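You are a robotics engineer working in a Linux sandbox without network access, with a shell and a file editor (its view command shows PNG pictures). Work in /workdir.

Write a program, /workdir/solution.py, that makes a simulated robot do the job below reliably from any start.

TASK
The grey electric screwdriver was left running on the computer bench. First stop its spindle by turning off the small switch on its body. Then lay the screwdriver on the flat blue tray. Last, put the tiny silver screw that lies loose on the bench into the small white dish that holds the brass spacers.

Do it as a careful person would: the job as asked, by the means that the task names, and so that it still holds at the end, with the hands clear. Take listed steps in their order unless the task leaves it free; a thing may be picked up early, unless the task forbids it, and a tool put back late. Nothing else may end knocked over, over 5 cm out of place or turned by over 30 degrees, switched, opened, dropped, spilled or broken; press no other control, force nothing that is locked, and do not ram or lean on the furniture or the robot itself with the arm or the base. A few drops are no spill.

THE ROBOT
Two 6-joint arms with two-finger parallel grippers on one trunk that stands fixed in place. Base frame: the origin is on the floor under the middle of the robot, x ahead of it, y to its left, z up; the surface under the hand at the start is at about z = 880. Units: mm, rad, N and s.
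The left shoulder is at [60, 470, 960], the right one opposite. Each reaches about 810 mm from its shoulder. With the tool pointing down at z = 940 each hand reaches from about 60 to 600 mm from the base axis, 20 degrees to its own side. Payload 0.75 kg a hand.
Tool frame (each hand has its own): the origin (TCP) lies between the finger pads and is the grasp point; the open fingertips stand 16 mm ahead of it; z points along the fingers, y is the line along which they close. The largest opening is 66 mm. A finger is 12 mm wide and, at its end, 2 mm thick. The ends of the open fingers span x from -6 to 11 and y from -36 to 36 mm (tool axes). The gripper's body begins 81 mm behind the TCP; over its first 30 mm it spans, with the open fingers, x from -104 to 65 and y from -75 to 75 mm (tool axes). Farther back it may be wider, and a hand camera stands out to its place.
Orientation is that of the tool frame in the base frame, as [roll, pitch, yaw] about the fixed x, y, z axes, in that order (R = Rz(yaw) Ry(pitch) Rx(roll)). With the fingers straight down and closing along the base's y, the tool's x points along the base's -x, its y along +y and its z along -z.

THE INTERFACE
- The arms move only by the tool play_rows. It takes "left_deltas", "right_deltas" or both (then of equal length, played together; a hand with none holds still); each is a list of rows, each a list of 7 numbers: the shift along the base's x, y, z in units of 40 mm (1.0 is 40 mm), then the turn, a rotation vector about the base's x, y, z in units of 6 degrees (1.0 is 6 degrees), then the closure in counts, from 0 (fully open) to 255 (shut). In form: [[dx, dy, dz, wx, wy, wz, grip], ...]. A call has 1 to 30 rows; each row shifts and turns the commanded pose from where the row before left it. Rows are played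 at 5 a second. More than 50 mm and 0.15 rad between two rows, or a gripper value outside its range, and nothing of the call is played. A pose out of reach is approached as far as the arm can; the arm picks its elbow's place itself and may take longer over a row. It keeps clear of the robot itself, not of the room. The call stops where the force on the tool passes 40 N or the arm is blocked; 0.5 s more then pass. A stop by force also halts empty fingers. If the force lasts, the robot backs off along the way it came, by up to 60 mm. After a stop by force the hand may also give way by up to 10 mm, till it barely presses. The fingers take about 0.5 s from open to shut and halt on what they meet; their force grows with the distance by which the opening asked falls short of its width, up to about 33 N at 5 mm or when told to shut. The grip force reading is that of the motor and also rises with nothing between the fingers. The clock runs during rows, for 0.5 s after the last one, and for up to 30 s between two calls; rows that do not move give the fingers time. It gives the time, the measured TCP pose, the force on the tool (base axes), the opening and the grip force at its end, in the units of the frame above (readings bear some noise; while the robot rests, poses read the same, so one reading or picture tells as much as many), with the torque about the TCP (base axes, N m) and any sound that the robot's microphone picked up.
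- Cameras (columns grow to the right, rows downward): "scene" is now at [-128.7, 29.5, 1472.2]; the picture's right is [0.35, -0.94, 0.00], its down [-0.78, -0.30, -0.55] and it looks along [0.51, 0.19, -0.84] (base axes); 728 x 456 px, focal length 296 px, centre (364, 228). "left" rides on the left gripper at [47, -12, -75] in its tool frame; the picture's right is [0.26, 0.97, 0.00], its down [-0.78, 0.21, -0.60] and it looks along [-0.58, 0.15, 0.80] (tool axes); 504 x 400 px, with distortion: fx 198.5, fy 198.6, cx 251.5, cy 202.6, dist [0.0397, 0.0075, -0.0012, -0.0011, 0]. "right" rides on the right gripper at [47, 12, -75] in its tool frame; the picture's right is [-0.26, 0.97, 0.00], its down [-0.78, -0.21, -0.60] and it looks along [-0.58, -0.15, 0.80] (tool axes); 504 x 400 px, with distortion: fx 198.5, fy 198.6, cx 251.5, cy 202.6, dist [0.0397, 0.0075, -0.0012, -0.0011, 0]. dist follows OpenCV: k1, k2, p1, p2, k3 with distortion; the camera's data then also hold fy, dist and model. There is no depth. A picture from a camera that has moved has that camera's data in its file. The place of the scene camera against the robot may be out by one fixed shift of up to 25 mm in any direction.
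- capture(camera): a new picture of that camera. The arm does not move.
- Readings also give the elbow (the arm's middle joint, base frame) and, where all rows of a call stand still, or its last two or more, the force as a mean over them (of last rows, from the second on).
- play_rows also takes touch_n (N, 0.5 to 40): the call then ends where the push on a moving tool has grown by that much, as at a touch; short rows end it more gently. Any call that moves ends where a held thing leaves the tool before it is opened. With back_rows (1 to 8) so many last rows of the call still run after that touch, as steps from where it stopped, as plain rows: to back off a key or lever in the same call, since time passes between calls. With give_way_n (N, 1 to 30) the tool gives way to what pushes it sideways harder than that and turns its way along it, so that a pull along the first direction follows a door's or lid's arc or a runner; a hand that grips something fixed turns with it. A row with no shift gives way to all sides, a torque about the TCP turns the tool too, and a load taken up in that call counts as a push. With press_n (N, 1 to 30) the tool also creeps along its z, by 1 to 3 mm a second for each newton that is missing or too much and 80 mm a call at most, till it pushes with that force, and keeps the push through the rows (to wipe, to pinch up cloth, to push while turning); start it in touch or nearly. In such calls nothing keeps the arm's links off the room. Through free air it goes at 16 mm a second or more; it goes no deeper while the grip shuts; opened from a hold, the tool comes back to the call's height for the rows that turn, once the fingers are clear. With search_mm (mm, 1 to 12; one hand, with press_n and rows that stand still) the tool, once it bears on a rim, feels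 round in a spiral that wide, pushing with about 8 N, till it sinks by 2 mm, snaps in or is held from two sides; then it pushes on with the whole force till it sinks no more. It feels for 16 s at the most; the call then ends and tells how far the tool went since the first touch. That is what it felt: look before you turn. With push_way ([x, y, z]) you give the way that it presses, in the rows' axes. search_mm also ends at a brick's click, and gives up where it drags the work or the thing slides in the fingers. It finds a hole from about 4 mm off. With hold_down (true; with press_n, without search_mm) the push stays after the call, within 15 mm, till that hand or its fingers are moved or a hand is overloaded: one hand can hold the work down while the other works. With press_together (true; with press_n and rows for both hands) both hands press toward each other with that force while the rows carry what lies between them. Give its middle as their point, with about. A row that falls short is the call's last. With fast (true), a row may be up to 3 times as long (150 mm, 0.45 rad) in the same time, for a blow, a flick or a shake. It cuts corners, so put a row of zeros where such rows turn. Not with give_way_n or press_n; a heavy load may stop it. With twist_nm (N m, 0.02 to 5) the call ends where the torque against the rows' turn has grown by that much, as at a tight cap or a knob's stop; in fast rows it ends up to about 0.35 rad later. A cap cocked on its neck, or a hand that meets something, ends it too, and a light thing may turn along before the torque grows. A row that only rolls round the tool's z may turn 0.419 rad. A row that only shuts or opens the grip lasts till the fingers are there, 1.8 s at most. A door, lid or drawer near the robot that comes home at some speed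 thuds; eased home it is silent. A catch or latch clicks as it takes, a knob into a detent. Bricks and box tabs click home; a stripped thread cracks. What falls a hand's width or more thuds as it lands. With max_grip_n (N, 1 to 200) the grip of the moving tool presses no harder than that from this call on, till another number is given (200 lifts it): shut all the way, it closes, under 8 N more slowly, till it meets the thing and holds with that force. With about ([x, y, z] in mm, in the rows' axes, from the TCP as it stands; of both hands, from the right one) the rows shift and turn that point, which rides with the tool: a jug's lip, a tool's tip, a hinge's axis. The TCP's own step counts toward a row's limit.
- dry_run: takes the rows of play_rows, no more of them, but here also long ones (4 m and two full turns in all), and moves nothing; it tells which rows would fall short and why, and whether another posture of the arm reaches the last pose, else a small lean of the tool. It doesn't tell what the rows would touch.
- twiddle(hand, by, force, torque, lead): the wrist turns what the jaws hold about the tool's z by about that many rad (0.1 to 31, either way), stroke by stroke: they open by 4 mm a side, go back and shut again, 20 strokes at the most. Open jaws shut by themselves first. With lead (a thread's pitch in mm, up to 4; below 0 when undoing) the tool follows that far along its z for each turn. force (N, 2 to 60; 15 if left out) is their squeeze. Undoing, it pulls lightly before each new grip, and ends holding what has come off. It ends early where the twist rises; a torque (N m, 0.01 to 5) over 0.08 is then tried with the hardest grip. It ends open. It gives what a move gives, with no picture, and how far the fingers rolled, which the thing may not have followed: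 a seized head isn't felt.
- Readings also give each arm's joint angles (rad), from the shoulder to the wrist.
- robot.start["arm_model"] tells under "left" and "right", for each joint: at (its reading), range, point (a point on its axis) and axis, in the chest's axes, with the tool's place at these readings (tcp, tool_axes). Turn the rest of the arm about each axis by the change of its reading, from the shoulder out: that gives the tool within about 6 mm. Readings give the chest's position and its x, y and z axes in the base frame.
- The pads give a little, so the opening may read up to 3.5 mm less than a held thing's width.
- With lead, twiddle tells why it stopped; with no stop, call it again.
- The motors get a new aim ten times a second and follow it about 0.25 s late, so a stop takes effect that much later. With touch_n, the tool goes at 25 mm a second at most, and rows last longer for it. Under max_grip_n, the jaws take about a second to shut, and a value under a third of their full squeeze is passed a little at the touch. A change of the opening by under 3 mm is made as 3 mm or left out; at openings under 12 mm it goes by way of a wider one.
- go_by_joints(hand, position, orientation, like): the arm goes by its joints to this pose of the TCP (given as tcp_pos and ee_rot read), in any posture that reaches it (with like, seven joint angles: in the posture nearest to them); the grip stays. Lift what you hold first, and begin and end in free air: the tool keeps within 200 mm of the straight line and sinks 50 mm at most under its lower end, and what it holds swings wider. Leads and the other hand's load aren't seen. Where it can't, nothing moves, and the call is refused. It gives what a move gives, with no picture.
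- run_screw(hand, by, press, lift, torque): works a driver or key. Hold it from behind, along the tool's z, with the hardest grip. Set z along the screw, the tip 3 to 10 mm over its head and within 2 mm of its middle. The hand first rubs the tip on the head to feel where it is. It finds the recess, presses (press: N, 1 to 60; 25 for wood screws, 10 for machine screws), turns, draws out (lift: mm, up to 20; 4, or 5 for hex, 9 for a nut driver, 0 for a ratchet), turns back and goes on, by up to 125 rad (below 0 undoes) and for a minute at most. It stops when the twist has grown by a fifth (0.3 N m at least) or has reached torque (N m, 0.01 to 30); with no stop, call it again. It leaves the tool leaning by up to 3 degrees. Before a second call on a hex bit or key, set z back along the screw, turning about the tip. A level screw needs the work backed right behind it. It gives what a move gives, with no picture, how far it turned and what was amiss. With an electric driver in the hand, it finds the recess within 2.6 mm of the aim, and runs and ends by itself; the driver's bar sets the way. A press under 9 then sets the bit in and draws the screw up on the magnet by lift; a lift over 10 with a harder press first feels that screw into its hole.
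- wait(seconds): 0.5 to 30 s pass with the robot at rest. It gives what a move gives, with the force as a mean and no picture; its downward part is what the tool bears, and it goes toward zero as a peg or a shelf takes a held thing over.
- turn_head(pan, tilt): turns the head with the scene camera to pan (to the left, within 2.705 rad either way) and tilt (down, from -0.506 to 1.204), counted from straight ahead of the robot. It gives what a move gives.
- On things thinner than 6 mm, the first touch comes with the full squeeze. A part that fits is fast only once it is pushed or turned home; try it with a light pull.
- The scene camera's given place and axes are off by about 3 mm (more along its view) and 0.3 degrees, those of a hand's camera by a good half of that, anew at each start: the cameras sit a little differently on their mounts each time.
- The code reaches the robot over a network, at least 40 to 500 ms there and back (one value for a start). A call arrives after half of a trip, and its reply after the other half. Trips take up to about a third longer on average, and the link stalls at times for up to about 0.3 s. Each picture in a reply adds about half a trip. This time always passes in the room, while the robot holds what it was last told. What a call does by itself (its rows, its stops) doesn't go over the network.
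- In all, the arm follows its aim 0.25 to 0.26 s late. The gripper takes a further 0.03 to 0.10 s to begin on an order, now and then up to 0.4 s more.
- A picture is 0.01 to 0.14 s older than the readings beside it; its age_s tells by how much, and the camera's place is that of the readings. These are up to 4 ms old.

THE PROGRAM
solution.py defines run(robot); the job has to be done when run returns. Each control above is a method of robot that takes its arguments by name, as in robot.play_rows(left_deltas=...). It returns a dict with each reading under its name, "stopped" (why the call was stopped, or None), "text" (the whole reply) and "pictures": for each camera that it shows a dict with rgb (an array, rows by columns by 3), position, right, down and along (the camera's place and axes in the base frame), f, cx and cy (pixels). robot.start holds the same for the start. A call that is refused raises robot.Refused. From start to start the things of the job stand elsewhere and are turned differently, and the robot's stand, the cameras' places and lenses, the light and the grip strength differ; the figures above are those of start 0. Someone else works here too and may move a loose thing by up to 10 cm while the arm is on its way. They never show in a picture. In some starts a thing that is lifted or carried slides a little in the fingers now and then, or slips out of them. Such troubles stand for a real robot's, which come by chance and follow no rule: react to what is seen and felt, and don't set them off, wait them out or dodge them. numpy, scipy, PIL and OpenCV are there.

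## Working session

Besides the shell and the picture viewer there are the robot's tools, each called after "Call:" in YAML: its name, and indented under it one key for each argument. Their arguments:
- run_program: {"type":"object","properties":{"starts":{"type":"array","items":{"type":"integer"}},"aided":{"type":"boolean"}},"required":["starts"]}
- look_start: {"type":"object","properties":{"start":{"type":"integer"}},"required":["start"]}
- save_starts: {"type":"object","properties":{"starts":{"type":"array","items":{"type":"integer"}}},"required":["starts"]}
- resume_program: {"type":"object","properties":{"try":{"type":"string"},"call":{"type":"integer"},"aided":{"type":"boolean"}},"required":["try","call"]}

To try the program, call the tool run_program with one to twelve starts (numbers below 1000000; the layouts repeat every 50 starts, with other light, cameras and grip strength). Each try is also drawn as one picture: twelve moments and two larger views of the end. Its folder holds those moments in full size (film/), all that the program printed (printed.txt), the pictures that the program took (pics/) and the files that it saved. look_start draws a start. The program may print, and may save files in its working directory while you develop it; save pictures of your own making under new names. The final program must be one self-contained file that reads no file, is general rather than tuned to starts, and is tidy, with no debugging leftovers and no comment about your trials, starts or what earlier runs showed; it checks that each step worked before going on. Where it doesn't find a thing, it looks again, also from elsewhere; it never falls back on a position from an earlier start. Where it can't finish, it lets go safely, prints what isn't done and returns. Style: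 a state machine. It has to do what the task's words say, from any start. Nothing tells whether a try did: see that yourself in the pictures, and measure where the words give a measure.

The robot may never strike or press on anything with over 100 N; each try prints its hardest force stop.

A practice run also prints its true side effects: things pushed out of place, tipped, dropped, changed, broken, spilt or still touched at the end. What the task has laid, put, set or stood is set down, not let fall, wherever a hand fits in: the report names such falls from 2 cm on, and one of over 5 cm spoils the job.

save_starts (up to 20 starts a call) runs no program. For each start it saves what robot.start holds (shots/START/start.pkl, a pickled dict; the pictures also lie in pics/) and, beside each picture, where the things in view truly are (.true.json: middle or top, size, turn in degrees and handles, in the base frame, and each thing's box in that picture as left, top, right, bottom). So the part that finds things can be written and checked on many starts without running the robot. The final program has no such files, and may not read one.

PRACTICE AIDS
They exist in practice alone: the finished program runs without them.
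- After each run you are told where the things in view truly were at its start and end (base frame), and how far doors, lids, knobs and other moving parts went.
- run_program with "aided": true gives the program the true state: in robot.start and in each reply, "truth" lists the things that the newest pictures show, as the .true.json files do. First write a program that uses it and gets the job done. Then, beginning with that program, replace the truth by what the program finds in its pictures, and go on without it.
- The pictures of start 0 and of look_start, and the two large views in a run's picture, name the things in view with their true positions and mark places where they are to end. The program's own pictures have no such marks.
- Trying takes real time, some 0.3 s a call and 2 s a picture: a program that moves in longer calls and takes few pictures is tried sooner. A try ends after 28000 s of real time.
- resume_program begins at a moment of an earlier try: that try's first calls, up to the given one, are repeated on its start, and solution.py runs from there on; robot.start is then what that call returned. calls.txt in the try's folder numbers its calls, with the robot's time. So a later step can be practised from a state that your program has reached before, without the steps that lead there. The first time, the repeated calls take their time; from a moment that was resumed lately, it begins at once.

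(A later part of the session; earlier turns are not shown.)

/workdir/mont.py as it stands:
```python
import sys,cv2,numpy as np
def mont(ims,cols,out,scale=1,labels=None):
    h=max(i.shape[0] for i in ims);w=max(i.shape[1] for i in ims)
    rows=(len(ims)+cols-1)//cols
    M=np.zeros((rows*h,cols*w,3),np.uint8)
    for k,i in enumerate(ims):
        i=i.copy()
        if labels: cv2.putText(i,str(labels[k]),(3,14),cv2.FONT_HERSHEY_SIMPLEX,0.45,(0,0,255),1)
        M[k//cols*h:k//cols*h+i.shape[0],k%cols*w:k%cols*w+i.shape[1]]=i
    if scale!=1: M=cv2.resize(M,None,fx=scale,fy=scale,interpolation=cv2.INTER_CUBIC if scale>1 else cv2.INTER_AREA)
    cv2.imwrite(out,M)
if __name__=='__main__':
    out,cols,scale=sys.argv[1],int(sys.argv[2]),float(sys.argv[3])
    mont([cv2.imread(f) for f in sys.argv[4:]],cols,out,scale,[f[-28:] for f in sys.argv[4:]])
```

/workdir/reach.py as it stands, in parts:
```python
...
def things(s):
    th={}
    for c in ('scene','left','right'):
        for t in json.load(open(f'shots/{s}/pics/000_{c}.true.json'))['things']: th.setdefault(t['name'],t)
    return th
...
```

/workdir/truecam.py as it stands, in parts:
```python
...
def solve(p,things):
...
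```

```bash
cd /workdir; cat > kin.py <<'E'
import numpy as np
from scipy.spatial.transform import Rotation as Rot
J6=[0,1,3,4,5,6]
class Kin:
    def __init__(s,m,chest):
        s.at=np.array(m['at'])[J6];s.pt=np.array(m['point'])[J6]+chest;s.ax=np.array(m['axis'])[J6]
        s.ax/=np.linalg.norm(s.ax,axis=1)[:,None]
        s.tcp=np.array(m['tcp'])+chest;s.R0=Rot.from_matrix(np.array(m['tool_axes']).T).as_matrix();s.rng=np.array(m['range'])[J6]
    def fk(s,q):
        R=np.eye(3);t=np.zeros(3);P=[];A=[]
        for i in range(6):
            P.append(R@s.pt[i]+t);A.append(R@s.ax[i])
            Ri=Rot.from_rotvec(s.ax[i]*(q[i]-s.at[i])).as_matrix()
            t=t+R@(s.pt[i]-Ri@s.pt[i]);R=R@Ri
        p=R@s.tcp+t;P=np.array(P);A=np.array(A)
        return p,R@s.R0,np.vstack([np.cross(A,p-P).T,A.T])
    def ik(s,p,R,q):
        q=np.array(q,float)
        for _ in range(20):
            a,b,J=s.fk(q);e=np.r_[p-a,Rot.from_matrix(R@b.T).as_rotvec()]
            q+=np.linalg.solve(J,e)
            if abs(e).max()<1e-6:break
        return q
E
python3 - <<'E'
import sys;sys.path.insert(0,'/workdir')
from kin import *
import pickle
np.set_printoptions(precision=2,suppress=True,linewidth=200)
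s=pickle.load(open('/workdir/shots/0/start.pkl','rb'))
K=Kin(s['arm_model']['left'],np.array(s['chest position']))
L=pickle.load(open('/workdir/runs/004_start0/log.pkl','rb'))
D=[];T=[]
for tag,p,R,r in L[:64]:
    q=np.array(r['left_joint angles'])[J6]
    a,b,J=K.fk(q)
    qm=K.ik(np.array(r['left_tcp_pos']),Rot.from_euler('xyz',r['left_ee_rot']).as_matrix(),q)
    qc=K.ik(p,R,q)
    tau=J.T@np.r_[np.array(r['left_force'])/1000,r['left_torque']]
    D.append(qc-qm);T.append(tau)
    if len(D)%3==0: print(tag,(a-r['left_tcp_pos']),'d mrad',((qc-qm)*1000).round(0),'tau',tau)
D=np.array(D);T=np.array(T)
for j in range(6):
    k=np.polyfit(D[:,j],T[:,j],1);print(j,k,np.std(T[:,j]-np.polyval(k,D[:,j])),D[:,j].min()*1000,D[:,j].max()*1000,T[:,j].min(),T[:,j].max())
E
```

```text
still [0.69 0.18 0.57] d mrad [-4. 18. -6.  2. -5. -3.] tau [-0.42 -1.47 -1.64 -0.14  0.03 -0.  ]
still [-0.11 -0.11  0.01] d mrad [-4. 16. -8.  3. -5. -4.] tau [-0.39 -1.29 -0.5  -0.13  0.62 -0.01]
step0+1 [-0.15 -0.2   0.06] d mrad [ -6.  15. -20.   4.   0.  -6.] tau [0.08 1.06 4.46 0.17 2.63 0.05]
step0+1 [-0.    0.2   0.36] d mrad [ -5.  13. -20.   2.   4.  -7.] tau [0.1  0.83 4.41 0.13 2.49 0.05]
step0-1 [ 0.01 -0.37  0.35] d mrad [ -1.   7. -12.   2.   6.  -3.] tau [-0.08 -0.23  0.49  0.07  0.41  0.06]
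step0-1 [-0.22 -0.22  0.1 ] d mrad [  1. -10.  -3.   3.   0.   1.] tau [-0.34 -0.63 -3.81 -0.17 -1.9  -0.02]
step0-1 [0.08 0.18 0.14] d mrad [  1. -18.  -5.   3.  -0.   2.] tau [-0.45 -0.52 -4.71 -0.23 -2.49 -0.  ]
step1+1 [ 0.37 -0.17  0.59] d mrad [ -6. -17.  -6.   3.  -1.  -6.] tau [ 0.29 -0.19 -4.37  0.24 -2.47  0.05]
step1+1 [0.18 0.29 0.3 ] d mrad [ -6. -18.  -1.   3.  -2.  -9.] tau [ 0.26 -0.22 -4.55  0.2  -2.64  0.03]
step1+1 [-0.35  0.12 -0.44] d mrad [ -7. -17.  -3.   4.  -1.  -8.] tau [ 0.22 -0.05 -4.14  0.22 -2.51  0.08]
step1-1 [0.01 0.36 0.15] d mrad [ -1.  -8. -14.   4.   2.  -1.] tau [-0.39  0.71 -0.62 -0.21 -0.61 -0.03]
step1-1 [-0.14  0.21  0.01] d mrad [ -1.   2. -19.   3.   5.  -2.] tau [-0.32  1.85  3.97 -0.13  1.59 -0.02]
step2+1 [ 0.13  0.16 -0.07] d mrad [ -2.   4. -14.   3.   4.  -1.] tau [ 0.    1.38  3.8  -0.    1.46 -0.02]
step2+1 [ 0.22 -0.1   0.31] d mrad [ -1.  -1. -16.   3.   8.  -0.] tau [ 0.28  1.45  3.41  0.17  1.13 -0.02]
step2+1 [0.09 0.03 0.15] d mrad [ -2.  -7. -17.   4.   9.  -1.] tau [0.05 1.72 2.81 0.06 0.57 0.  ]
step2-1 [-0.06  0.14 -0.16] d mrad [-2. -5. -4.  3. -2. -1.] tau [ 0.33 -0.51 -2.46  0.2  -1.01  0.05]
step2-1 [ 0.2  -0.41  0.2 ] d mrad [-1.  2. -6.  4. -1. -1.] tau [ 0.02 -1.1  -2.68  0.02 -0.87 -0.02]
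step2-1 [ 0.04 -0.26 -0.19] d mrad [-2.  9. -6.  4. -0. -2.] tau [-0.56 -1.52 -2.37 -0.3  -0.41 -0.03]
still [-0.07 -0.12  0.22] d mrad [ -3.  -3. -13.   4.   3.  -6.] tau [ 0.    0.41  0.05  0.08 -0.18  0.04]
still [-0.04 -0.48  0.56] d mrad [ -1.  -3. -12.   3.   4.  -2.] tau [-0.06  0.26  0.32 -0.07  0.06 -0.02]
still [0.07 0.21 0.15] d mrad [  0.  -8. -10.   3.   2.  -1.] tau [-0.07  1.09  0.34 -0.04 -0.62  0.  ]
0 [-65.93  -0.22] 0.26027176982893835 -7.734224037456217 1.504007916224681 -0.6726317140368963 0.5394061859361049
1 [-1.84  0.26] 1.1093256735729926 -19.57891797540309 19.395444943566222 -2.1101195568404387 2.1271737937374993
2 [-477.14   -5.19] 1.2164005181270787 -22.904309538029466 6.395439485975318 -4.809168609832832 4.684410241529749
3 [-70.46   0.24] 0.18091620502410855 0.5044979705756397 4.778674470528762 -0.3565881394210312 0.45101004622222696
4 [178.39  -0.34] 1.5445380127349446 -8.846684912163782 10.404034568351817 -2.6903960090627494 2.8510528216195548
5 [-12.02  -0.02] 0.024756670019983204 -8.840168007402283 1.5535567580245435 -0.07883561668399813 0.10774925070694741
```

```bash
cd /workdir; python3 - <<'E'
import sys;sys.path.insert(0,'/workdir')
from kin import *
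import pickle
np.set_printoptions(precision=2,suppress=True,linewidth=200)
s=pickle.load(open('/workdir/shots/0/start.pkl','rb'))
K=Kin(s['arm_model']['left'],np.array(s['chest position']))
L=pickle.load(open('/workdir/runs/004_start0/log.pkl','rb'))
for off in (0,200):
  D=[];T=[]
  for tag,p,R,r in L[:64]:
    q=np.array(r['left_joint angles'])[J6]
    a,b,J=K.fk(q)
    qm=K.ik(np.array(r['left_tcp_pos']),Rot.from_euler('xyz',r['left_ee_rot']).as_matrix(),q)
    qc=K.ik(p,R,q)
    F=np.array(r['left_force'])/1000
    tau=J.T@np.r_[F,np.array(r['left_torque'])+np.cross(-b[:,2]*off,F)]
    D.append(qc-qm);T.append(tau)
  D=np.array(D);T=np.array(T)
  for j in range(6):
    k=np.polyfit(D[:,j],T[:,j],1);print(j,k,'res %.2f'%np.std(T[:,j]-np.polyval(k,D[:,j])),'d %.0f %.0f'%(D[:,j].min()*1000,D[:,j].max()*1000),'tau %.2f %.2f'%(T[:,j].min(),T[:,j].max()))
for i in range(0,64,2): print(L[i][0],(D[i]*1000).round(),T[i])
E
```

```text
0 [-65.93  -0.22] res 0.26 d -8 2 tau -0.67 0.54
1 [-1.84  0.26] res 1.11 d -20 19 tau -2.11 2.13
2 [-477.14   -5.19] res 1.22 d -23 6 tau -4.81 4.68
3 [-70.46   0.24] res 0.18 d 1 5 tau -0.36 0.45
4 [178.39  -0.34] res 1.54 d -9 10 tau -2.69 2.85
5 [-12.02  -0.02] res 0.02 d -9 2 tau -0.08 0.11
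0 [-66.65  -0.22] res 0.26 d -8 2 tau -0.68 0.55
1 [-127.03    0.34] res 0.29 d -20 19 tau -1.94 2.95
2 [-221.1    -2.24] res 0.59 d -23 6 tau -1.85 2.35
3 [-22.17   0.12] res 0.03 d 1 5 tau -0.03 0.11
4 [-57.85   0.19] res 0.17 d -9 10 tau -0.42 0.45
5 [-12.04  -0.02] res 0.02 d -9 2 tau -0.08 0.11
go [ -2.  12. -18.   3.  -1.  -0.] [-0.03 -1.05  2.13  0.1   0.38 -0.04]
still [-4. 18. -6.  2. -5. -3.] [-0.42 -1.11 -1.29  0.08  0.39 -0.  ]
still [-4. 16. -7.  3. -6. -4.] [-0.31 -1.73 -1.44  0.09  0.27  0.01]
step0+1 [ -6.  14. -15.   2.  -2.  -5.] [ 0.25 -1.41  1.64  0.1   0.33  0.09]
step0+1 [ -6.  15. -20.   4.   0.  -6.] [ 0.09 -1.34  2.07  0.1   0.24  0.05]
step0+1 [ -5.  12. -20.   1.   3.  -6.] [ 0.23 -1.11  2.25  0.06  0.15  0.03]
step0+1 [ -5.  13. -21.   3.   6.  -6.] [ 0.1  -1.49  1.96  0.08 -0.17  0.09]
step0-1 [ -1.   7. -12.   2.   6.  -3.] [-0.07 -0.68  0.03  0.08 -0.05  0.06]
step0-1 [-0. -3. -4.  4.  2. -2.] [-0.27  0.73 -1.71  0.02  0.15 -0.03]
step0-1 [  2. -14.  -5.   4.  -0.   1.] [-0.31  2.32 -1.85  0.04  0.4  -0.01]
step0-1 [  1. -18.  -5.   3.  -0.   2.] [-0.47  2.42 -1.77  0.02  0.45 -0.  ]
step1+1 [ -5. -18.  -5.   3.  -0.  -5.] [ 0.09  2.76 -1.68  0.11  0.41  0.06]
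step1+1 [ -6. -18.  -4.   3.  -2.  -6.] [ 0.41  2.7  -1.44  0.04  0.39  0.06]
step1+1 [ -6. -18.  -1.   3.  -2.  -9.] [ 0.25  2.74 -1.59  0.05  0.33  0.03]
step1+1 [ -5. -17.  -5.   3.  -1.  -7.] [ 0.18  2.66 -1.52  0.08  0.39  0.05]
step1-1 [ -2. -14.  -7.   4.   0.  -2.] [-0.48  2.07 -0.67  0.04  0.3  -0.  ]
step1-1 [ -1.  -8. -14.   4.   2.  -1.] [-0.39  1.53  0.21  0.02  0.22 -0.03]
step1-1 [  1.  -2. -18.   3.   2.   0.] [-0.46  0.31  2.05  0.04 -0.05 -0.03]
step1-1 [ -1.   5. -20.   3.   5.  -1.] [-0.39 -0.22  2.12  0.03 -0.12  0.01]
step2+1 [ -2.   4. -14.   3.   4.  -1.] [ 0.01 -0.47  1.95 -0.   -0.38 -0.02]
step2+1 [ -2.   1. -14.   3.   7.  -1.] [-0.34 -0.48  2.09  0.   -0.39 -0.04]
step2+1 [ -2.  -3. -18.   3.   8.  -1.] [-0.12  0.72  2.35  0.02 -0.4   0.01]
step2+1 [ -2.  -7. -17.   4.   9.  -1.] [ 0.05  0.73  1.82  0.03 -0.42  0.  ]
step2-1 [ -2.  -6. -12.   4.   2.  -1.] [ 0.48  1.36  0.31  0.02  0.26 -0.02]
step2-1 [-2. -2. -3.  4. -2. -1.] [-0.09  0.17 -1.78  0.04  0.38 -0.03]
step2-1 [-1.  2. -6.  4. -1. -1.] [ 0.01  0.15 -1.43  0.03  0.38 -0.02]
step2-1 [-3.  6. -5.  4. -1. -2.] [-0.3  -0.18 -1.83  0.03  0.42 -0.02]
go [ 1. -2. -3.  5. -4. -0.] [-0.33  1.01 -1.55 -0.    0.4  -0.04]
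still [ -3.  -3. -13.   4.   3.  -6.] [-0.    0.59  0.24  0.05  0.01  0.04]
dither [ -1.  -3. -12.   4.   3.  -2.] [-0.08  0.31  0.16 -0.01 -0.04 -0.02]
go [ -8. -19.   6.   4.  -9.  -9.] [ 0.17  2.64 -1.24  0.03  0.34  0.06]
still [  0.  -8. -10.   3.   2.  -1.] [-0.07  1.44  0.69  0.   -0.28  0.  ]
```

```bash
cd /workdir; mkdir -p dev; cat > dev/lib0.py <<'E'
import numpy as np, pickle, cv2
from scipy.spatial.transform import Rotation as Rot
np.set_printoptions(precision=1,suppress=True,linewidth=200)
def Rof(e): return Rot.from_euler('xyz',e).as_matrix()
def rv(v): return Rot.from_rotvec(v).as_matrix()
def tov(R): return Rot.from_matrix(R).as_rotvec()
def ori(yaw,lean=(0,0)):
    "lean: horizontal vector, the way the hand's body leans, length = angle"
    return rv([-lean[1],lean[0],0])@rv([0,0,yaw])@np.diag([-1.,1,-1])
def wrap(a): return (a+np.pi)%(2*np.pi)-np.pi
LOG=[]
class Arm:
    def __init__(s,robot,side):
        s.robot,s.side=robot,side; s.read(robot.start)
        s.p=s.pos.copy(); s.R=s.rot.copy(); s.yaw=0.; s.lean=np.zeros(2); s.g=0
        s.S=np.array([60,470 if side=='left' else -470,960.])
    def read(s,r):
        s.last=r; s.pos=np.array(r[s.side+'_tcp_pos']); s.rot=Rof(r[s.side+'_ee_rot']); s.force=np.array(r[s.side+'_force']); s.opening=r[s.side+'_opening']
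    def play(s,poses,**k):
        rows=[]
        for p,R in poses:
            rows.append(list((p-s.p)/40)+list(tov(R@s.R.T)/np.radians(6))+[s.g]); s.p,s.R=np.array(p,float),R
        for i in range(0,len(rows),30):
            r=s.robot.play_rows(**{s.side+'_deltas':rows[i:i+30]},**k); s.read(r)
            if r['stopped']:
                print('STOP',r['stopped']); s.p,s.R=s.pos.copy(),s.rot.copy(); break
        return r
    def fit_yaw(s,yaw,p):
        psi=np.arctan2(p[1]-s.S[1],p[0]-s.S[0]); return psi+np.clip(wrap(yaw-psi),-3.0,3.0)
    def go(s,p,yaw=None,lean=None,step=25,**k):
        p=np.array(p,float); yaw=s.yaw if yaw is None else yaw; lean=s.lean if lean is None else np.array(lean,float)
        n=int(max(1,np.ceil(np.linalg.norm(p-s.p)/step),np.ceil((abs(yaw-s.yaw)+np.linalg.norm(lean-s.lean))/0.13)))
        ts=np.arange(1,n+1)/n
        poses=[(s.p+(p-s.p)*t,ori(s.yaw+(yaw-s.yaw)*t,s.lean+(lean-s.lean)*t)) for t in ts]
        s.yaw,s.lean=yaw,lean
        return s.play(poses,**k)
    def settle(s,p,tol=1.0,n=8):
        for i in range(n):
            e=np.array(p)-s.pos
            if np.linalg.norm(e)<tol: break
            s.play([(s.p+e,s.R)])
        print('settle',i,np.array(p)-s.pos)
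    def grip(s,mm,**k):
        s.g=float(np.clip(255*(1-mm/66),0,255)); return s.play([(s.p,s.R)],**k)
    def look(s,tag=''):
        r=s.robot.capture(camera=s.side)
        LOG.append(dict(tag=tag,side=s.side,pic=r['pictures'][s.side],truth=r.get('truth'),read={k:v for k,v in s.last.items() if k not in('truth','pictures')}))
        return r
def scene(robot,tag='scene'):
    r=robot.capture(camera='scene'); LOG.append(dict(tag=tag,side='scene',pic=r['pictures']['scene'],truth=r.get('truth'))); return r
def upd(T,r):
    for t in r['truth']: T[t['name']]=t
def save(): pickle.dump(LOG,open('log.pkl','wb'))
E
cat > dev/collect.py <<'E'
def run(robot):
    T={};upd(T,robot.start)
    L,R=Arm(robot,'left'),Arm(robot,'right')
    LOG.append(dict(tag='start',side='none',model=robot.start['arm_model']))
    L.go([280,430,1150]); R.go([280,-400,1150])
    robot.turn_head(pan=0.15,tilt=0.85); upd(T,scene(robot))
    sc=np.array(T['hex screw']['centre']) if 'hex screw' in T else None
    L.go([400,250,1080]); upd(T,L.look('survey'))
    for z in (1010,960):
        d=T['electric screwdriver'];c=np.array(d['centre']);a=np.radians(d['yaw']);u=np.array([np.cos(a),np.sin(a),0])
        p=c+5*u;p[2]=z
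        v=L.S[:2]-p[:2];D=np.linalg.norm(v);lean=v/D*np.clip((D-530)/200,0,0.5)
        L.go(p,L.fit_yaw(a,p),lean); upd(T,L.look('driver'))
    L.settle(p); upd(T,L.look('driver'))
    L.go(p+[0,0,50])
    t=T['hex screw'];c=np.array(t['centre']);a=np.radians(t['yaw'])+np.pi/2
    a=(a+0.6+np.pi/2)%np.pi-np.pi/2-0.6
    L.go([c[0]+30,c[1],1010],a,(0,0)); upd(T,L.look('screw'))
    L.grip(25)
    for z in (950,915):
        c=np.array(T['hex screw']['centre'])
        L.go([c[0],c[1],z]); L.settle([c[0],c[1],z]); upd(T,L.look('screw'))
    L.go([c[0],c[1],980]); L.grip(0)
    c=np.array(T['parts dish']['centre'])
    L.go([c[0],c[1],980],0); upd(T,L.look('dish'))
    L.go([c[0],c[1],935]); upd(T,L.look('dish'))
    L.go([c[0],c[1],1050]);L.go([280,430,1150])
    c=np.array(T['repair tray']['centre'])
    R.go([c[0],c[1],1050],0); upd(T,R.look('tray'))
    R.go([c[0],c[1],970],0); upd(T,R.look('tray'))
    save()
E
cat dev/lib0.py dev/collect.py > solution.py
```

```text
(no output)
```

Call:
run_program:
  starts: [1,3,4,12]
  aided: true

```text
start 1: the program ran to its end; ended at 55 s after 49 calls; force stops 0; side effects: none; picture: runs/005_start1/film.png
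truly, at the start (base frame, mm): electric screwdriver switch middle [359.0, 51.0, 912.0], turned to 28.0 degrees (shut -28.0, open 28.0); electric screwdriver middle [376.0, 111.0, 893.0], turned 77.0 degrees; repair tray middle [282.0, -156.0, 887.0], turned 84.0 degrees; hex screw middle [309.0, 273.0, 884.0], turned -61.0 degrees; parts dish middle [244.0, 152.0, 887.0], turned 143.0 degrees; laptop service hatch middle [390.0, -442.0, 912.0], turned to -0.0 degrees (shut 0.0, open 110.0); patch cable middle [330.0, 380.0, 883.0]; network plug middle [477.0, 320.0, 886.0], turned -90.0 degrees; laptop base middle [398.0, -480.0, 895.0], turned -90.0 degrees; network plug middle [477.0, 440.0, 886.0], turned -90.0 degrees; cable lug middle [550.0, 270.0, 887.0], turned 90.0 degrees; crimping press lever middle [621.0, 130.0, 1087.0], turned to -0.0 degrees (shut 0.0, open 50.0); cable tester power switch middle [634.0, 337.0, 923.0], turned to -28.0 degrees (shut -28.0, open 28.0); crimping press middle [618.0, 130.0, 945.0], turned -90.0 degrees; cable tester middle [668.0, 380.0, 904.0], turned -90.0 degrees; hard disk middle [375.0, 680.0, 965.0], turned -90.0 degrees
truly, at the end (base frame, mm): electric screwdriver switch middle [359.0, 51.0, 912.0], turned to 28.0 degrees (shut -28.0, open 28.0); electric screwdriver middle [376.0, 111.0, 893.0], turned 77.0 degrees; repair tray middle [282.0, -156.0, 887.0], turned 84.0 degrees; parts dish middle [244.0, 152.0, 887.0], turned 143.0 degrees; patch cable middle [330.0, 380.0, 883.0]; brass board spacer middle [263.0, 129.0, 887.0], turned 150.0 degrees; hard disk middle [300.0, 680.0, 965.0], turned -90.0 degrees; laptop service hatch middle [390.0, -442.0, 912.0], turned to -0.0 degrees (shut 0.0, open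 110.0); hard disk middle [375.0, 680.0, 965.0], turned -90.0 degrees; brass board spacer middle [227.0, 146.0, 887.0], turned -164.0 degrees; network plug middle [477.0, 440.0, 886.0], turned -90.0 degrees; brass board spacer middle [257.0, 158.0, 887.0], turned 173.0 degrees; network plug middle [477.0, 320.0, 886.0], turned -90.0 degrees; laptop base middle [398.0, -480.0, 895.0], turned -90.0 degrees; brass board spacer middle [223.0, 176.0, 887.0], turned -141.0 degrees; disk rack middle [338.0, 680.0, 911.0], turned -90.0 degrees
truly, parts that move: electric screwdriver switch turns from -28 (shut) to 28 (open) degrees: 28 at the start, 28 to 28 on the way, 28 at the end; laptop service hatch turns from 0 (shut) to 110 (open) degrees: -0 at the start, -0 to -0 on the way, -0 at the end; crimping press lever turns from 0 (shut) to 50 (open) degrees: -0 at the start, -0 to -0 on the way, -0 at the end; cable tester power switch turns from -28 (shut) to 28 (open) degrees: -28 at the start, -28 to -28 on the way, -28 at the end
settle 6 [ 0.6 -0.4  0.1]
settle 7 [-1.1 -0.1  0.3]
settle 4 [0.4 0.  0.4]

start 3: the program ran to its end; ended at 46 s after 44 calls; force stops 0; side effects: none; picture: runs/005_start3/film.png
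truly, at the start (base frame, mm): electric screwdriver middle [445.0, 195.0, 893.0], turned -107.0 degrees; repair tray middle [331.0, -106.0, 887.0], turned -7.0 degrees; hex screw middle [236.0, 319.0, 884.0], turned 106.0 degrees; parts dish middle [244.0, 112.0, 887.0], turned -41.0 degrees; laptop service hatch middle [390.0, -392.0, 912.0], turned to -0.0 degrees (shut 0.0, open 110.0); laptop base middle [398.0, -430.0, 895.0], turned -90.0 degrees; patch cable middle [330.0, 430.0, 883.0]; network plug middle [477.0, 370.0, 886.0], turned -90.0 degrees; network plug middle [477.0, 490.0, 886.0], turned -90.0 degrees; cable lug middle [550.0, 320.0, 887.0], turned 90.0 degrees; crimping press lever middle [621.0, 180.0, 1087.0], turned to -0.0 degrees (shut 0.0, open 50.0); hard disk middle [300.0, 730.0, 965.0], turned -90.0 degrees; hard disk middle [375.0, 730.0, 965.0], turned -90.0 degrees; cable tester power switch middle [634.0, 387.0, 923.0], turned to -28.0 degrees (shut -28.0, open 28.0); audio lead middle [318.0, -814.0, 883.0]; disk rack middle [338.0, 730.0, 911.0], turned -90.0 degrees
truly, at the end (base frame, mm): electric screwdriver middle [445.0, 195.0, 893.0], turned -107.0 degrees; repair tray middle [331.0, -106.0, 887.0], turned -7.0 degrees; parts dish middle [244.0, 112.0, 887.0], turned -41.0 degrees; brass board spacer middle [263.0, 87.0, 887.0], turned 35.0 degrees; brass board spacer middle [231.0, 107.0, 887.0], turned -11.0 degrees; patch cable middle [330.0, 430.0, 883.0]; brass board spacer middle [226.0, 136.0, 887.0], turned -34.0 degrees; laptop service hatch middle [390.0, -392.0, 912.0], turned to -0.0 degrees (shut 0.0, open 110.0); network plug middle [477.0, 370.0, 886.0], turned -90.0 degrees; network plug middle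 [477.0, 490.0, 886.0], turned -90.0 degrees; laptop base middle [398.0, -430.0, 895.0], turned -90.0 degrees; air duster middle [668.0, -155.0, 964.0], turned -90.0 degrees; hard disk middle [300.0, 730.0, 965.0], turned -90.0 degrees; hard disk middle [375.0, 730.0, 965.0], turned -90.0 degrees; cable lug middle [550.0, 320.0, 887.0], turned 90.0 degrees; disk rack middle [338.0, 730.0, 911.0], turned -90.0 degrees
truly, parts that move: laptop service hatch turns from 0 (shut) to 110 (open) degrees: -0 at the start, -0 to -0 on the way, -0 at the end; crimping press lever turns from 0 (shut) to 50 (open) degrees: -0 at the start, -0 to -0 on the way, -0 at the end; cable tester power switch turns from -28 (shut) to 28 (open) degrees: -28 at the start, -28 to -28 on the way, -28 at the end; disk copier power switch turns from -28 (shut) to 28 (open) degrees: -28 at the start, -28 to -28 on the way, -28 at the end; electric screwdriver switch turns from -28 (shut) to 28 (open) degrees: 28 at the start, 28 to 28 on the way, 28 at the end; air duster switch turns from -28 (shut) to 28 (open) degrees: -28 at the start, -28 to -28 on the way, -28 at the end
settle 4 [0.1 0.2 0.3]
settle 7 [-0.8  0.4 -1.4]
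settle 1 [-0.6  0.3  0.5]

start 4: the program ran to its end; ended at 59 s after 51 calls; force stops 0; side effects: none; picture: runs/005_start4/film.png
truly, at the start (base frame, mm): electric screwdriver switch middle [487.0, 120.0, 912.0], turned to 28.0 degrees (shut -28.0, open 28.0); electric screwdriver middle [490.0, 182.0, 893.0], turned 90.0 degrees; repair tray middle [429.0, -119.0, 887.0], turned 11.0 degrees; hex screw middle [316.0, 264.0, 884.0], turned -50.0 degrees; parts dish middle [397.0, 114.0, 887.0], turned 36.0 degrees; brass board spacer middle [370.0, 102.0, 887.0], turned 43.0 degrees; brass board spacer middle [396.0, 132.0, 887.0], turned 89.0 degrees; brass board spacer middle [426.0, 127.0, 887.0], turned 112.0 degrees; patch cable middle [380.0, 430.0, 883.0]; crimping press lever middle [671.0, 180.0, 1087.0], turned to -0.0 degrees (shut 0.0, open 50.0); network plug middle [527.0, 370.0, 886.0], turned -90.0 degrees; cable lug middle [600.0, 320.0, 887.0], turned 90.0 degrees; laptop service hatch middle [440.0, -392.0, 912.0], turned to -0.0 degrees (shut 0.0, open 110.0); air duster switch middle [714.0, -105.0, 1055.0], turned to -28.0 degrees (shut -28.0, open 28.0); network plug middle [527.0, 490.0, 886.0], turned -90.0 degrees; crimping press middle [668.0, 180.0, 945.0], turned -90.0 degrees
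truly, at the end (base frame, mm): electric screwdriver middle [490.0, 182.0, 893.0], turned 90.0 degrees; repair tray middle [429.0, -119.0, 887.0], turned 11.0 degrees; parts dish middle [397.0, 114.0, 887.0], turned 36.0 degrees; brass board spacer middle [399.0, 100.0, 887.0], turned 66.0 degrees; brass board spacer middle [370.0, 102.0, 887.0], turned 43.0 degrees; brass board spacer middle [396.0, 132.0, 887.0], turned 89.0 degrees; laptop service hatch middle [440.0, -392.0, 912.0], turned to -0.0 degrees (shut 0.0, open 110.0); patch cable middle [380.0, 430.0, 883.0]; air duster middle [718.0, -155.0, 964.0], turned -90.0 degrees; laptop base middle [448.0, -430.0, 895.0], turned -90.0 degrees; hard disk middle [350.0, 730.0, 965.0], turned -90.0 degrees; network plug middle [527.0, 490.0, 886.0], turned -90.0 degrees; network plug middle [527.0, 370.0, 886.0], turned -90.0 degrees; hard disk middle [425.0, 730.0, 965.0], turned -90.0 degrees; crimping press middle [668.0, 180.0, 945.0], turned -90.0 degrees; disk rack middle [388.0, 730.0, 911.0], turned -90.0 degrees
truly, parts that move: electric screwdriver switch turns from -28 (shut) to 28 (open) degrees: 28 at the start, 28 to 28 on the way, 28 at the end; crimping press lever turns from 0 (shut) to 50 (open) degrees: -0 at the start, -0 to -0 on the way, -0 at the end; laptop service hatch turns from 0 (shut) to 110 (open) degrees: -0 at the start, -0 to -0 on the way, -0 at the end; air duster switch turns from -28 (shut) to 28 (open) degrees: -28 at the start, -28 to -28 on the way, -28 at the end; cable tester power switch turns from -28 (shut) to 28 (open) degrees: -28 at the start, -28 to -28 on the way, -28 at the end
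settle 4 [-0.5  0.2  0.7]
settle 7 [ 0.4 -0.5  1.4]
settle 7 [-0.1  0.1  1.1]

start 12: the program ran to its end; ended at 64 s after 55 calls; force stops 0; side effects: none; picture: runs/005_start12/film.png
truly, at the start (base frame, mm): electric screwdriver switch middle [503.0, 78.0, 912.0], turned to 28.0 degrees (shut -28.0, open 28.0); electric screwdriver middle [501.0, 16.0, 893.0], turned -88.0 degrees; repair tray middle [488.0, -250.0, 887.0], turned 153.0 degrees; hex screw middle [355.0, 128.0, 884.0], turned -77.0 degrees; parts dish middle [285.0, -38.0, 887.0], turned -175.0 degrees; brass board spacer middle [276.0, -54.0, 887.0], turned -122.0 degrees; brass board spacer middle [254.0, -35.0, 887.0], turned -99.0 degrees; brass board spacer middle [314.0, -42.0, 887.0], turned -168.0 degrees; brass board spacer middle [290.0, -25.0, 887.0], turned -145.0 degrees; patch cable middle [380.0, 280.0, 883.0]; network plug middle [527.0, 220.0, 886.0], turned -90.0 degrees; cable lug middle [600.0, 170.0, 887.0], turned 90.0 degrees; crimping press lever middle [671.0, 30.0, 1087.0], turned to -0.0 degrees (shut 0.0, open 50.0); network plug middle [527.0, 340.0, 886.0], turned -90.0 degrees
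truly, at the end (base frame, mm): electric screwdriver middle [501.0, 16.0, 893.0], turned -88.0 degrees; repair tray middle [488.0, -250.0, 887.0], turned 153.0 degrees; parts dish middle [285.0, -38.0, 887.0], turned -175.0 degrees; hard disk middle [350.0, 580.0, 965.0], turned -90.0 degrees; air duster middle [718.0, -305.0, 964.0], turned -90.0 degrees; hard disk middle [425.0, 580.0, 965.0], turned -90.0 degrees; disk rack middle [388.0, 580.0, 911.0], turned -90.0 degrees; patch cable middle [380.0, 280.0, 883.0]; laptop service hatch middle [440.0, -542.0, 912.0], turned to -0.0 degrees (shut 0.0, open 110.0); brass board spacer middle [276.0, -54.0, 887.0], turned -122.0 degrees; brass board spacer middle [254.0, -35.0, 887.0], turned -99.0 degrees; laptop base middle [448.0, -580.0, 895.0], turned -90.0 degrees; network plug middle [527.0, 340.0, 886.0], turned -90.0 degrees; crimping press lever middle [671.0, 30.0, 1087.0], turned to -0.0 degrees (shut 0.0, open 50.0); crimping press middle [668.0, 30.0, 945.0], turned -90.0 degrees; network plug middle [527.0, 220.0, 886.0], turned -90.0 degrees
truly, parts that move: electric screwdriver switch turns from -28 (shut) to 28 (open) degrees: 28 at the start, 28 to 28 on the way, 28 at the end; crimping press lever turns from 0 (shut) to 50 (open) degrees: -0 at the start, -0 to -0 on the way, -0 at the end; laptop service hatch turns from 0 (shut) to 110 (open) degrees: -0 at the start, -0 to -0 on the way, -0 at the end; disk copier erase key slides from 0 (shut) to 3 (open) mm: -0 at the start, -0 to -0 on the way, -0 at the end; cable tester power switch turns from -28 (shut) to 28 (open) degrees: -28 at the start, -28 to -28 on the way, -28 at the end; air duster switch turns from -28 (shut) to 28 (open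) degrees: -28 at the start, -28 to -28 on the way, -28 at the end; disk copier clone key slides from 0 (shut) to 3 (open) mm: -0 at the start, -0 to -0 on the way, -0 at the end
settle 7 [-0.6 -0.2 -5.1]
settle 7 [ 1.2 -1.1  1.4]
settle 7 [-1.2  1.4 -3.3]
```

```bash
cd /workdir; cat > showlog.py <<'E'
import pickle,sys,cv2
from mont import mont
def load(d): return pickle.load(open(f'runs/{d}/log.pkl','rb'))
if __name__=='__main__':
    tags=sys.argv[1].split(',');cols=int(sys.argv[2]);sc=float(sys.argv[3])
    ims=[];lab=[]
    for d in sys.argv[4:]:
        for i,e in enumerate(load(d)):
            if 'pic' in e and (e['tag'] in tags or tags==['all']): ims.append(e['pic']['rgb'][:,:,::-1]);lab.append(f"{d} {i} {e['tag']}")
    mont(ims,cols,'v/a.png',sc,lab)
E
python3 showlog.py survey,driver,screw,dish,tray 4 0.95 005_start4; cp v/a.png v/b.png;  python3 - <<'E'
import sys;sys.path.insert(0,'/workdir')
from showlog import *
ims=[]
for d in ('005_start1','005_start3','005_start4','005_start12'):
    ims.append([e for e in load(d) if e['tag']=='driver'][-1]['pic']['rgb'][20:260,120:400,::-1])
mont(ims,2,'v/a.png',2.5)
E
```

```text
(no output)
```

View /workdir/v/b.png

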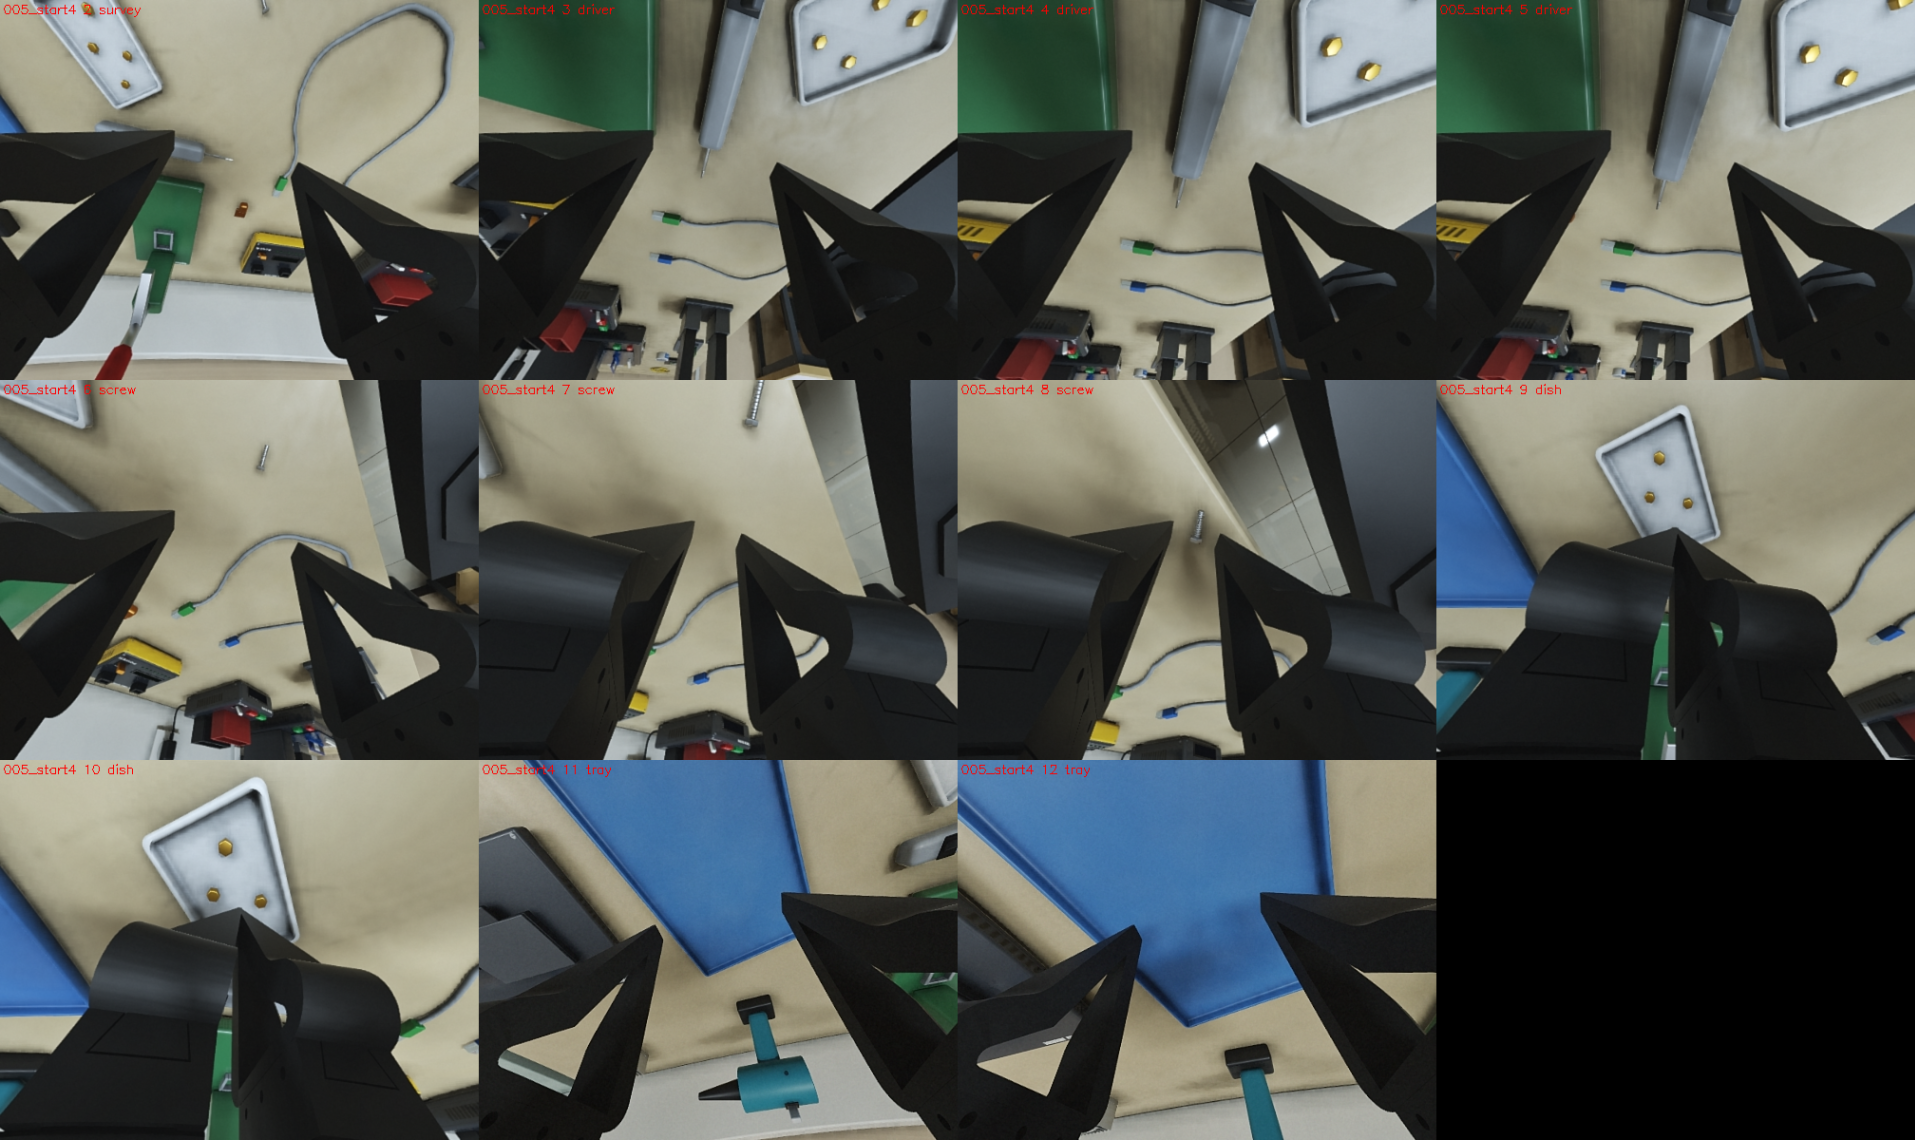

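View /workdir/v/a.png

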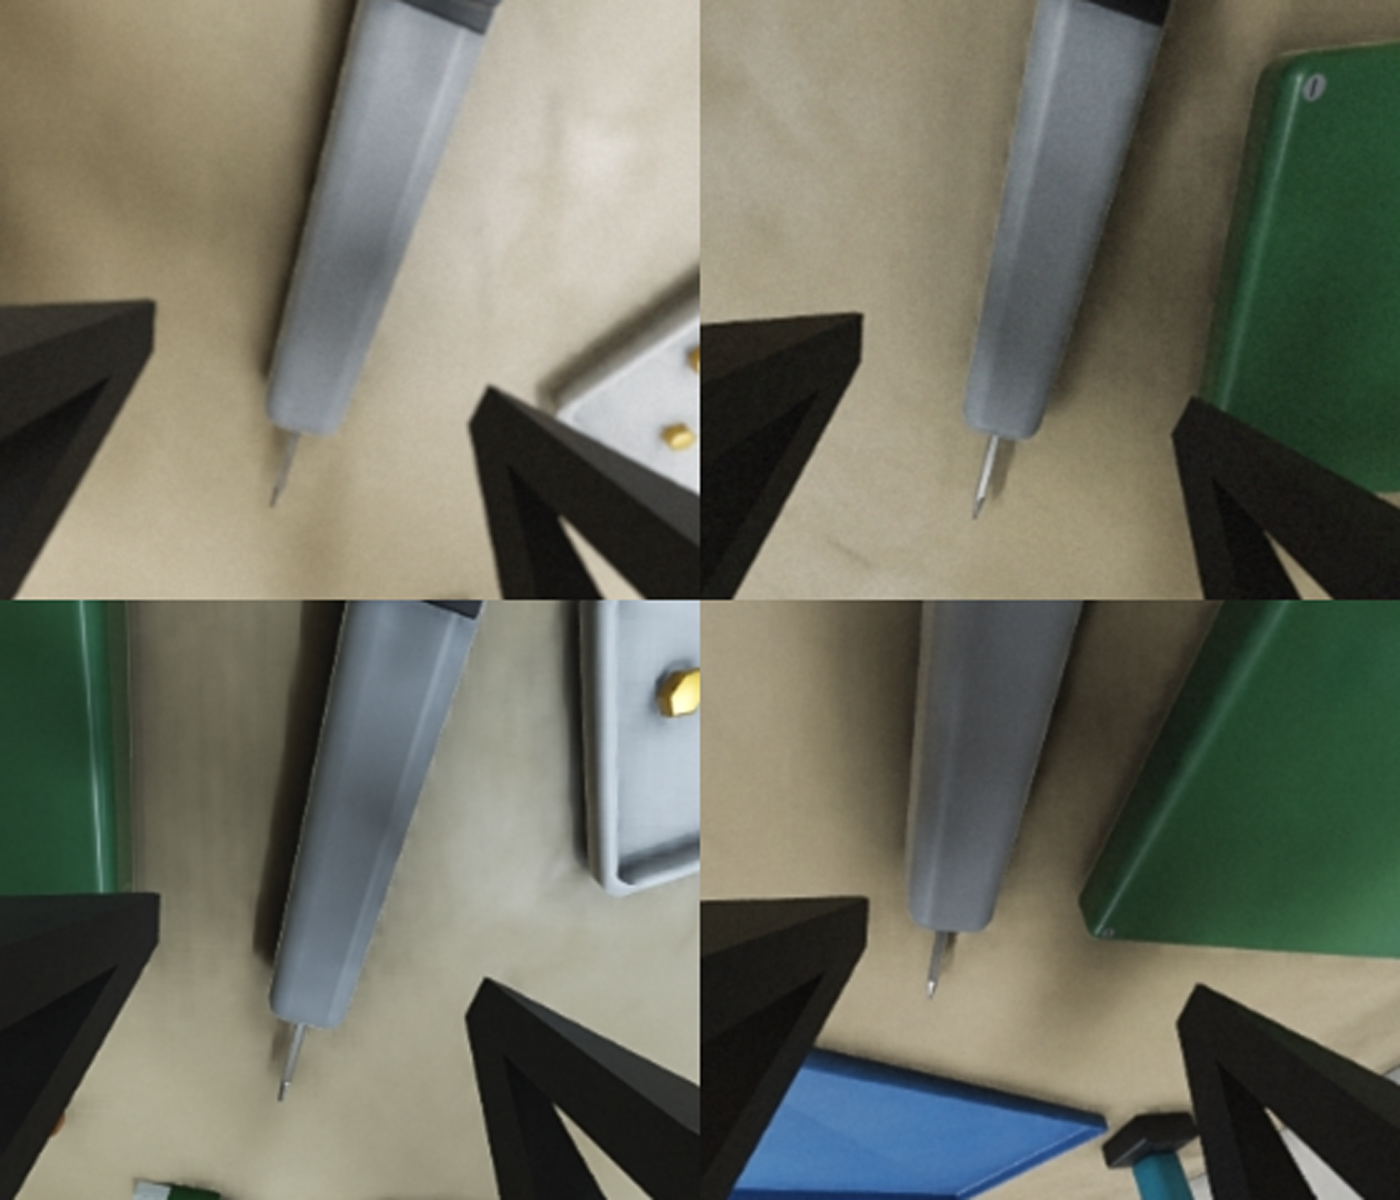

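```bash
cd /workdir; cat > dev/vis0.py <<'E'
import numpy as np, cv2
from scipy.spatial.transform import Rotation as Rot
class View:
    def __init__(s,pic):
        s.rgb=np.asarray(pic['rgb']).astype(np.float32); s.h,s.w=s.rgb.shape[:2]
        s.pos=np.array(pic['position'],float)
        s.rot=Rot.from_matrix(np.array([pic['right'],pic['down'],pic['along']],float).T).as_matrix()
        s.K=np.array([[pic['f'],0,pic['cx']],[0,pic.get('fy',pic['f']),pic['cy']],[0,0,1.]]); s.dist=np.array(pic.get('dist',[0]*5),float)
    def project(s,X):
        Y=(np.asarray(X,float)-s.pos)@s.rot; z=np.maximum(Y[...,2],1e-3)
        x=np.clip(Y[...,0]/z,-3,3);y=np.clip(Y[...,1]/z,-3,3)
        k1,k2,p1,p2,_=s.dist;r2=x*x+y*y;g=1+k1*r2+k2*r2*r2
        u=x*g+2*p1*x*y+p2*(r2+2*x*x);v=y*g+p1*(r2+2*y*y)+2*p2*x*y
        return np.stack([s.K[0,0]*u+s.K[0,2],s.K[1,1]*v+s.K[1,2]],-1)
    def ortho(s,img,x0,x1,y0,y1,z,res):
        X,Y=np.meshgrid(np.arange(x1,x0,-res),np.arange(y1,y0,-res),indexing='ij')
        uv=s.project(np.stack([X,Y,np.full_like(X,z)],-1)).astype(np.float32)
        return cv2.remap(img,uv[...,0],uv[...,1],cv2.INTER_LINEAR)
E
python3 - <<'E'
import sys;sys.path[:0]=['/workdir','/workdir/dev']
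import os;os.chdir('/workdir')
from vis0 import *
from showlog import *
from reach import things
np.set_printoptions(precision=2,suppress=True,linewidth=200)
ims=[]
for s in range(40):
    d=pickle.load(open(f'shots/{s}/start.pkl','rb'));th=things(s)
    o=f'{s:2d}'
    for cam in('scene','left'):
        v=View(d['pictures'][cam]);Lg=np.log(cv2.blur(v.rgb,(3,3))+4)
        F=np.dstack([Lg.mean(2),Lg[...,2]-Lg[...,0],Lg[...,1]-(Lg[...,0]+Lg[...,2])/2]).astype(np.float32)
        O=v.ortho(F,220,520,-100,450,880,4.).reshape(-1,3);O=O[(O[:,0]>4)]
        b=np.median(O,0)
        o+=f' | bench {b}'
        if cam=='scene':
          for n,z in(('electric screwdriver',905),('parts dish',884),('repair tray',884)):
            u=v.project(th[n]['centre'][:2]+[z]).round().astype(int);o+=f' {F[u[1],u[0]]-b}'
    if s%2==0:print(o)
    v=View(d['pictures']['scene'])
    if s in(0,4,9,12,15,17,24,27,34): ims.append(v.ortho(v.rgb,130,750,-450,550,885,1.6)[...,::-1].astype(np.uint8))
mont(ims,3,'v/a.png')
E
```

```text
 0 | bench [ 5.05 -0.12  0.06] [-0.01  0.03 -0.01] [ 0.18  0.13 -0.05] [-0.2   1.05  0.05] | bench [ 5.15 -0.17  0.04]
 2 | bench [ 5.13 -0.19  0.02] [-0.55  0.02 -0.01] [ 0.19  0.15 -0.03] [-0.31  1.14  0.06] | bench [ 5.1  -0.16  0.03]
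 4 | bench [ 5.08 -0.15  0.07] [-0.41  0.02  0.  ] [-0.23  0.15 -0.05] [-0.46  1.16 -0.03] | bench [ 5.07 -0.16  0.06]
 6 | bench [ 5.07 -0.22  0.05] [-0.22  0.13 -0.02] [-0.1   0.11 -0.05] [-0.6   1.27 -0.01] | bench [ 5.16 -0.17  0.06]
 8 | bench [ 4.99 -0.23  0.05] [-0.14  0.34 -0.06] [ 0.23  0.27 -0.05] [-0.44  1.26 -0.01] | bench [ 5.16 -0.28  0.04]
10 | bench [ 5.03 -0.22  0.04] [-0.17  0.28 -0.06] [ 0.28  0.23 -0.05] [-0.38  1.19 -0.  ] | bench [ 5.08 -0.19  0.05]
12 | bench [ 5.08 -0.17  0.05] [-0.56 -0.    0.05] [ 0.25  0.21 -0.05] [-1.39  0.72 -0.05] | bench [ 5.04 -0.24  0.06]
14 | bench [ 5.15 -0.14  0.04] [-0.15  0.1  -0.03] [ 0.26  0.19 -0.05] [-0.23  1.05  0.07] | bench [ 5.18 -0.17  0.05]
16 | bench [ 5.16 -0.21  0.04] [ 0.01  0.26 -0.05] [ 0.12  0.14 -0.04] [-0.4   1.12  0.02] | bench [ 5.18 -0.21  0.05]
18 | bench [ 5.16 -0.21  0.04] [-0.3  -0.1   0.02] [ 0.06  0.15 -0.04] [-0.37  1.21  0.01] | bench [ 5.09 -0.18  0.05]
20 | bench [ 5.12 -0.28  0.05] [-0.03  0.29 -0.05] [-0.49 -0.46  0.1 ] [-0.27  1.12  0.01] | bench [ 4.94 -0.24  0.05]
22 | bench [ 5.13 -0.19  0.06] [-0.28  0.19 -0.03] [ 0.2   0.2  -0.05] [-0.34  1.13  0.06] | bench [ 5.14 -0.15  0.05]
24 | bench [ 5.31 -0.18  0.05] [-1.75 -0.03  0.02] [-0.05  0.23 -0.04] [-0.48  1.12  0.04] | bench [ 5.28 -0.19  0.04]
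26 | bench [ 5.12 -0.13  0.04] [-0.22  0.31 -0.05] [ 0.05  0.15 -0.03] [-0.35  1.14  0.02] | bench [ 5.04 -0.15  0.05]
28 | bench [ 5.06 -0.1   0.07] [-0.07  0.28 -0.05] [ 0.34  0.2  -0.06] [-0.24  1.16  0.04] | bench [ 5.19 -0.2   0.05]
30 | bench [ 5.   -0.2   0.06] [-0.16  0.06 -0.02] [ 0.32  0.24 -0.06] [-0.27  1.16  0.03] | bench [ 5.09 -0.19  0.05]
32 | bench [ 5.15 -0.11  0.06] [-0.1   0.31 -0.05] [ 0.27  0.23 -0.06] [-0.32  1.23  0.04] | bench [ 5.11 -0.14  0.05]
34 | bench [ 5.15 -0.14  0.05] [ 0.04  0.23 -0.04] [ 0.22  0.19 -0.05] [-0.28  1.07  0.09] | bench [ 5.2  -0.17  0.04]
36 | bench [ 5.03 -0.2   0.06] [-0.69 -0.1   0.02] [ 0.24  0.26 -0.06] [-0.45  1.27  0.01] | bench [ 5.07 -0.15  0.06]
38 | bench [ 5.1  -0.16  0.06] [-0.12  0.29 -0.04] [ 0.26  0.22 -0.05] [-0.32  1.18  0.05] | bench [ 5.12 -0.2   0.06]
```

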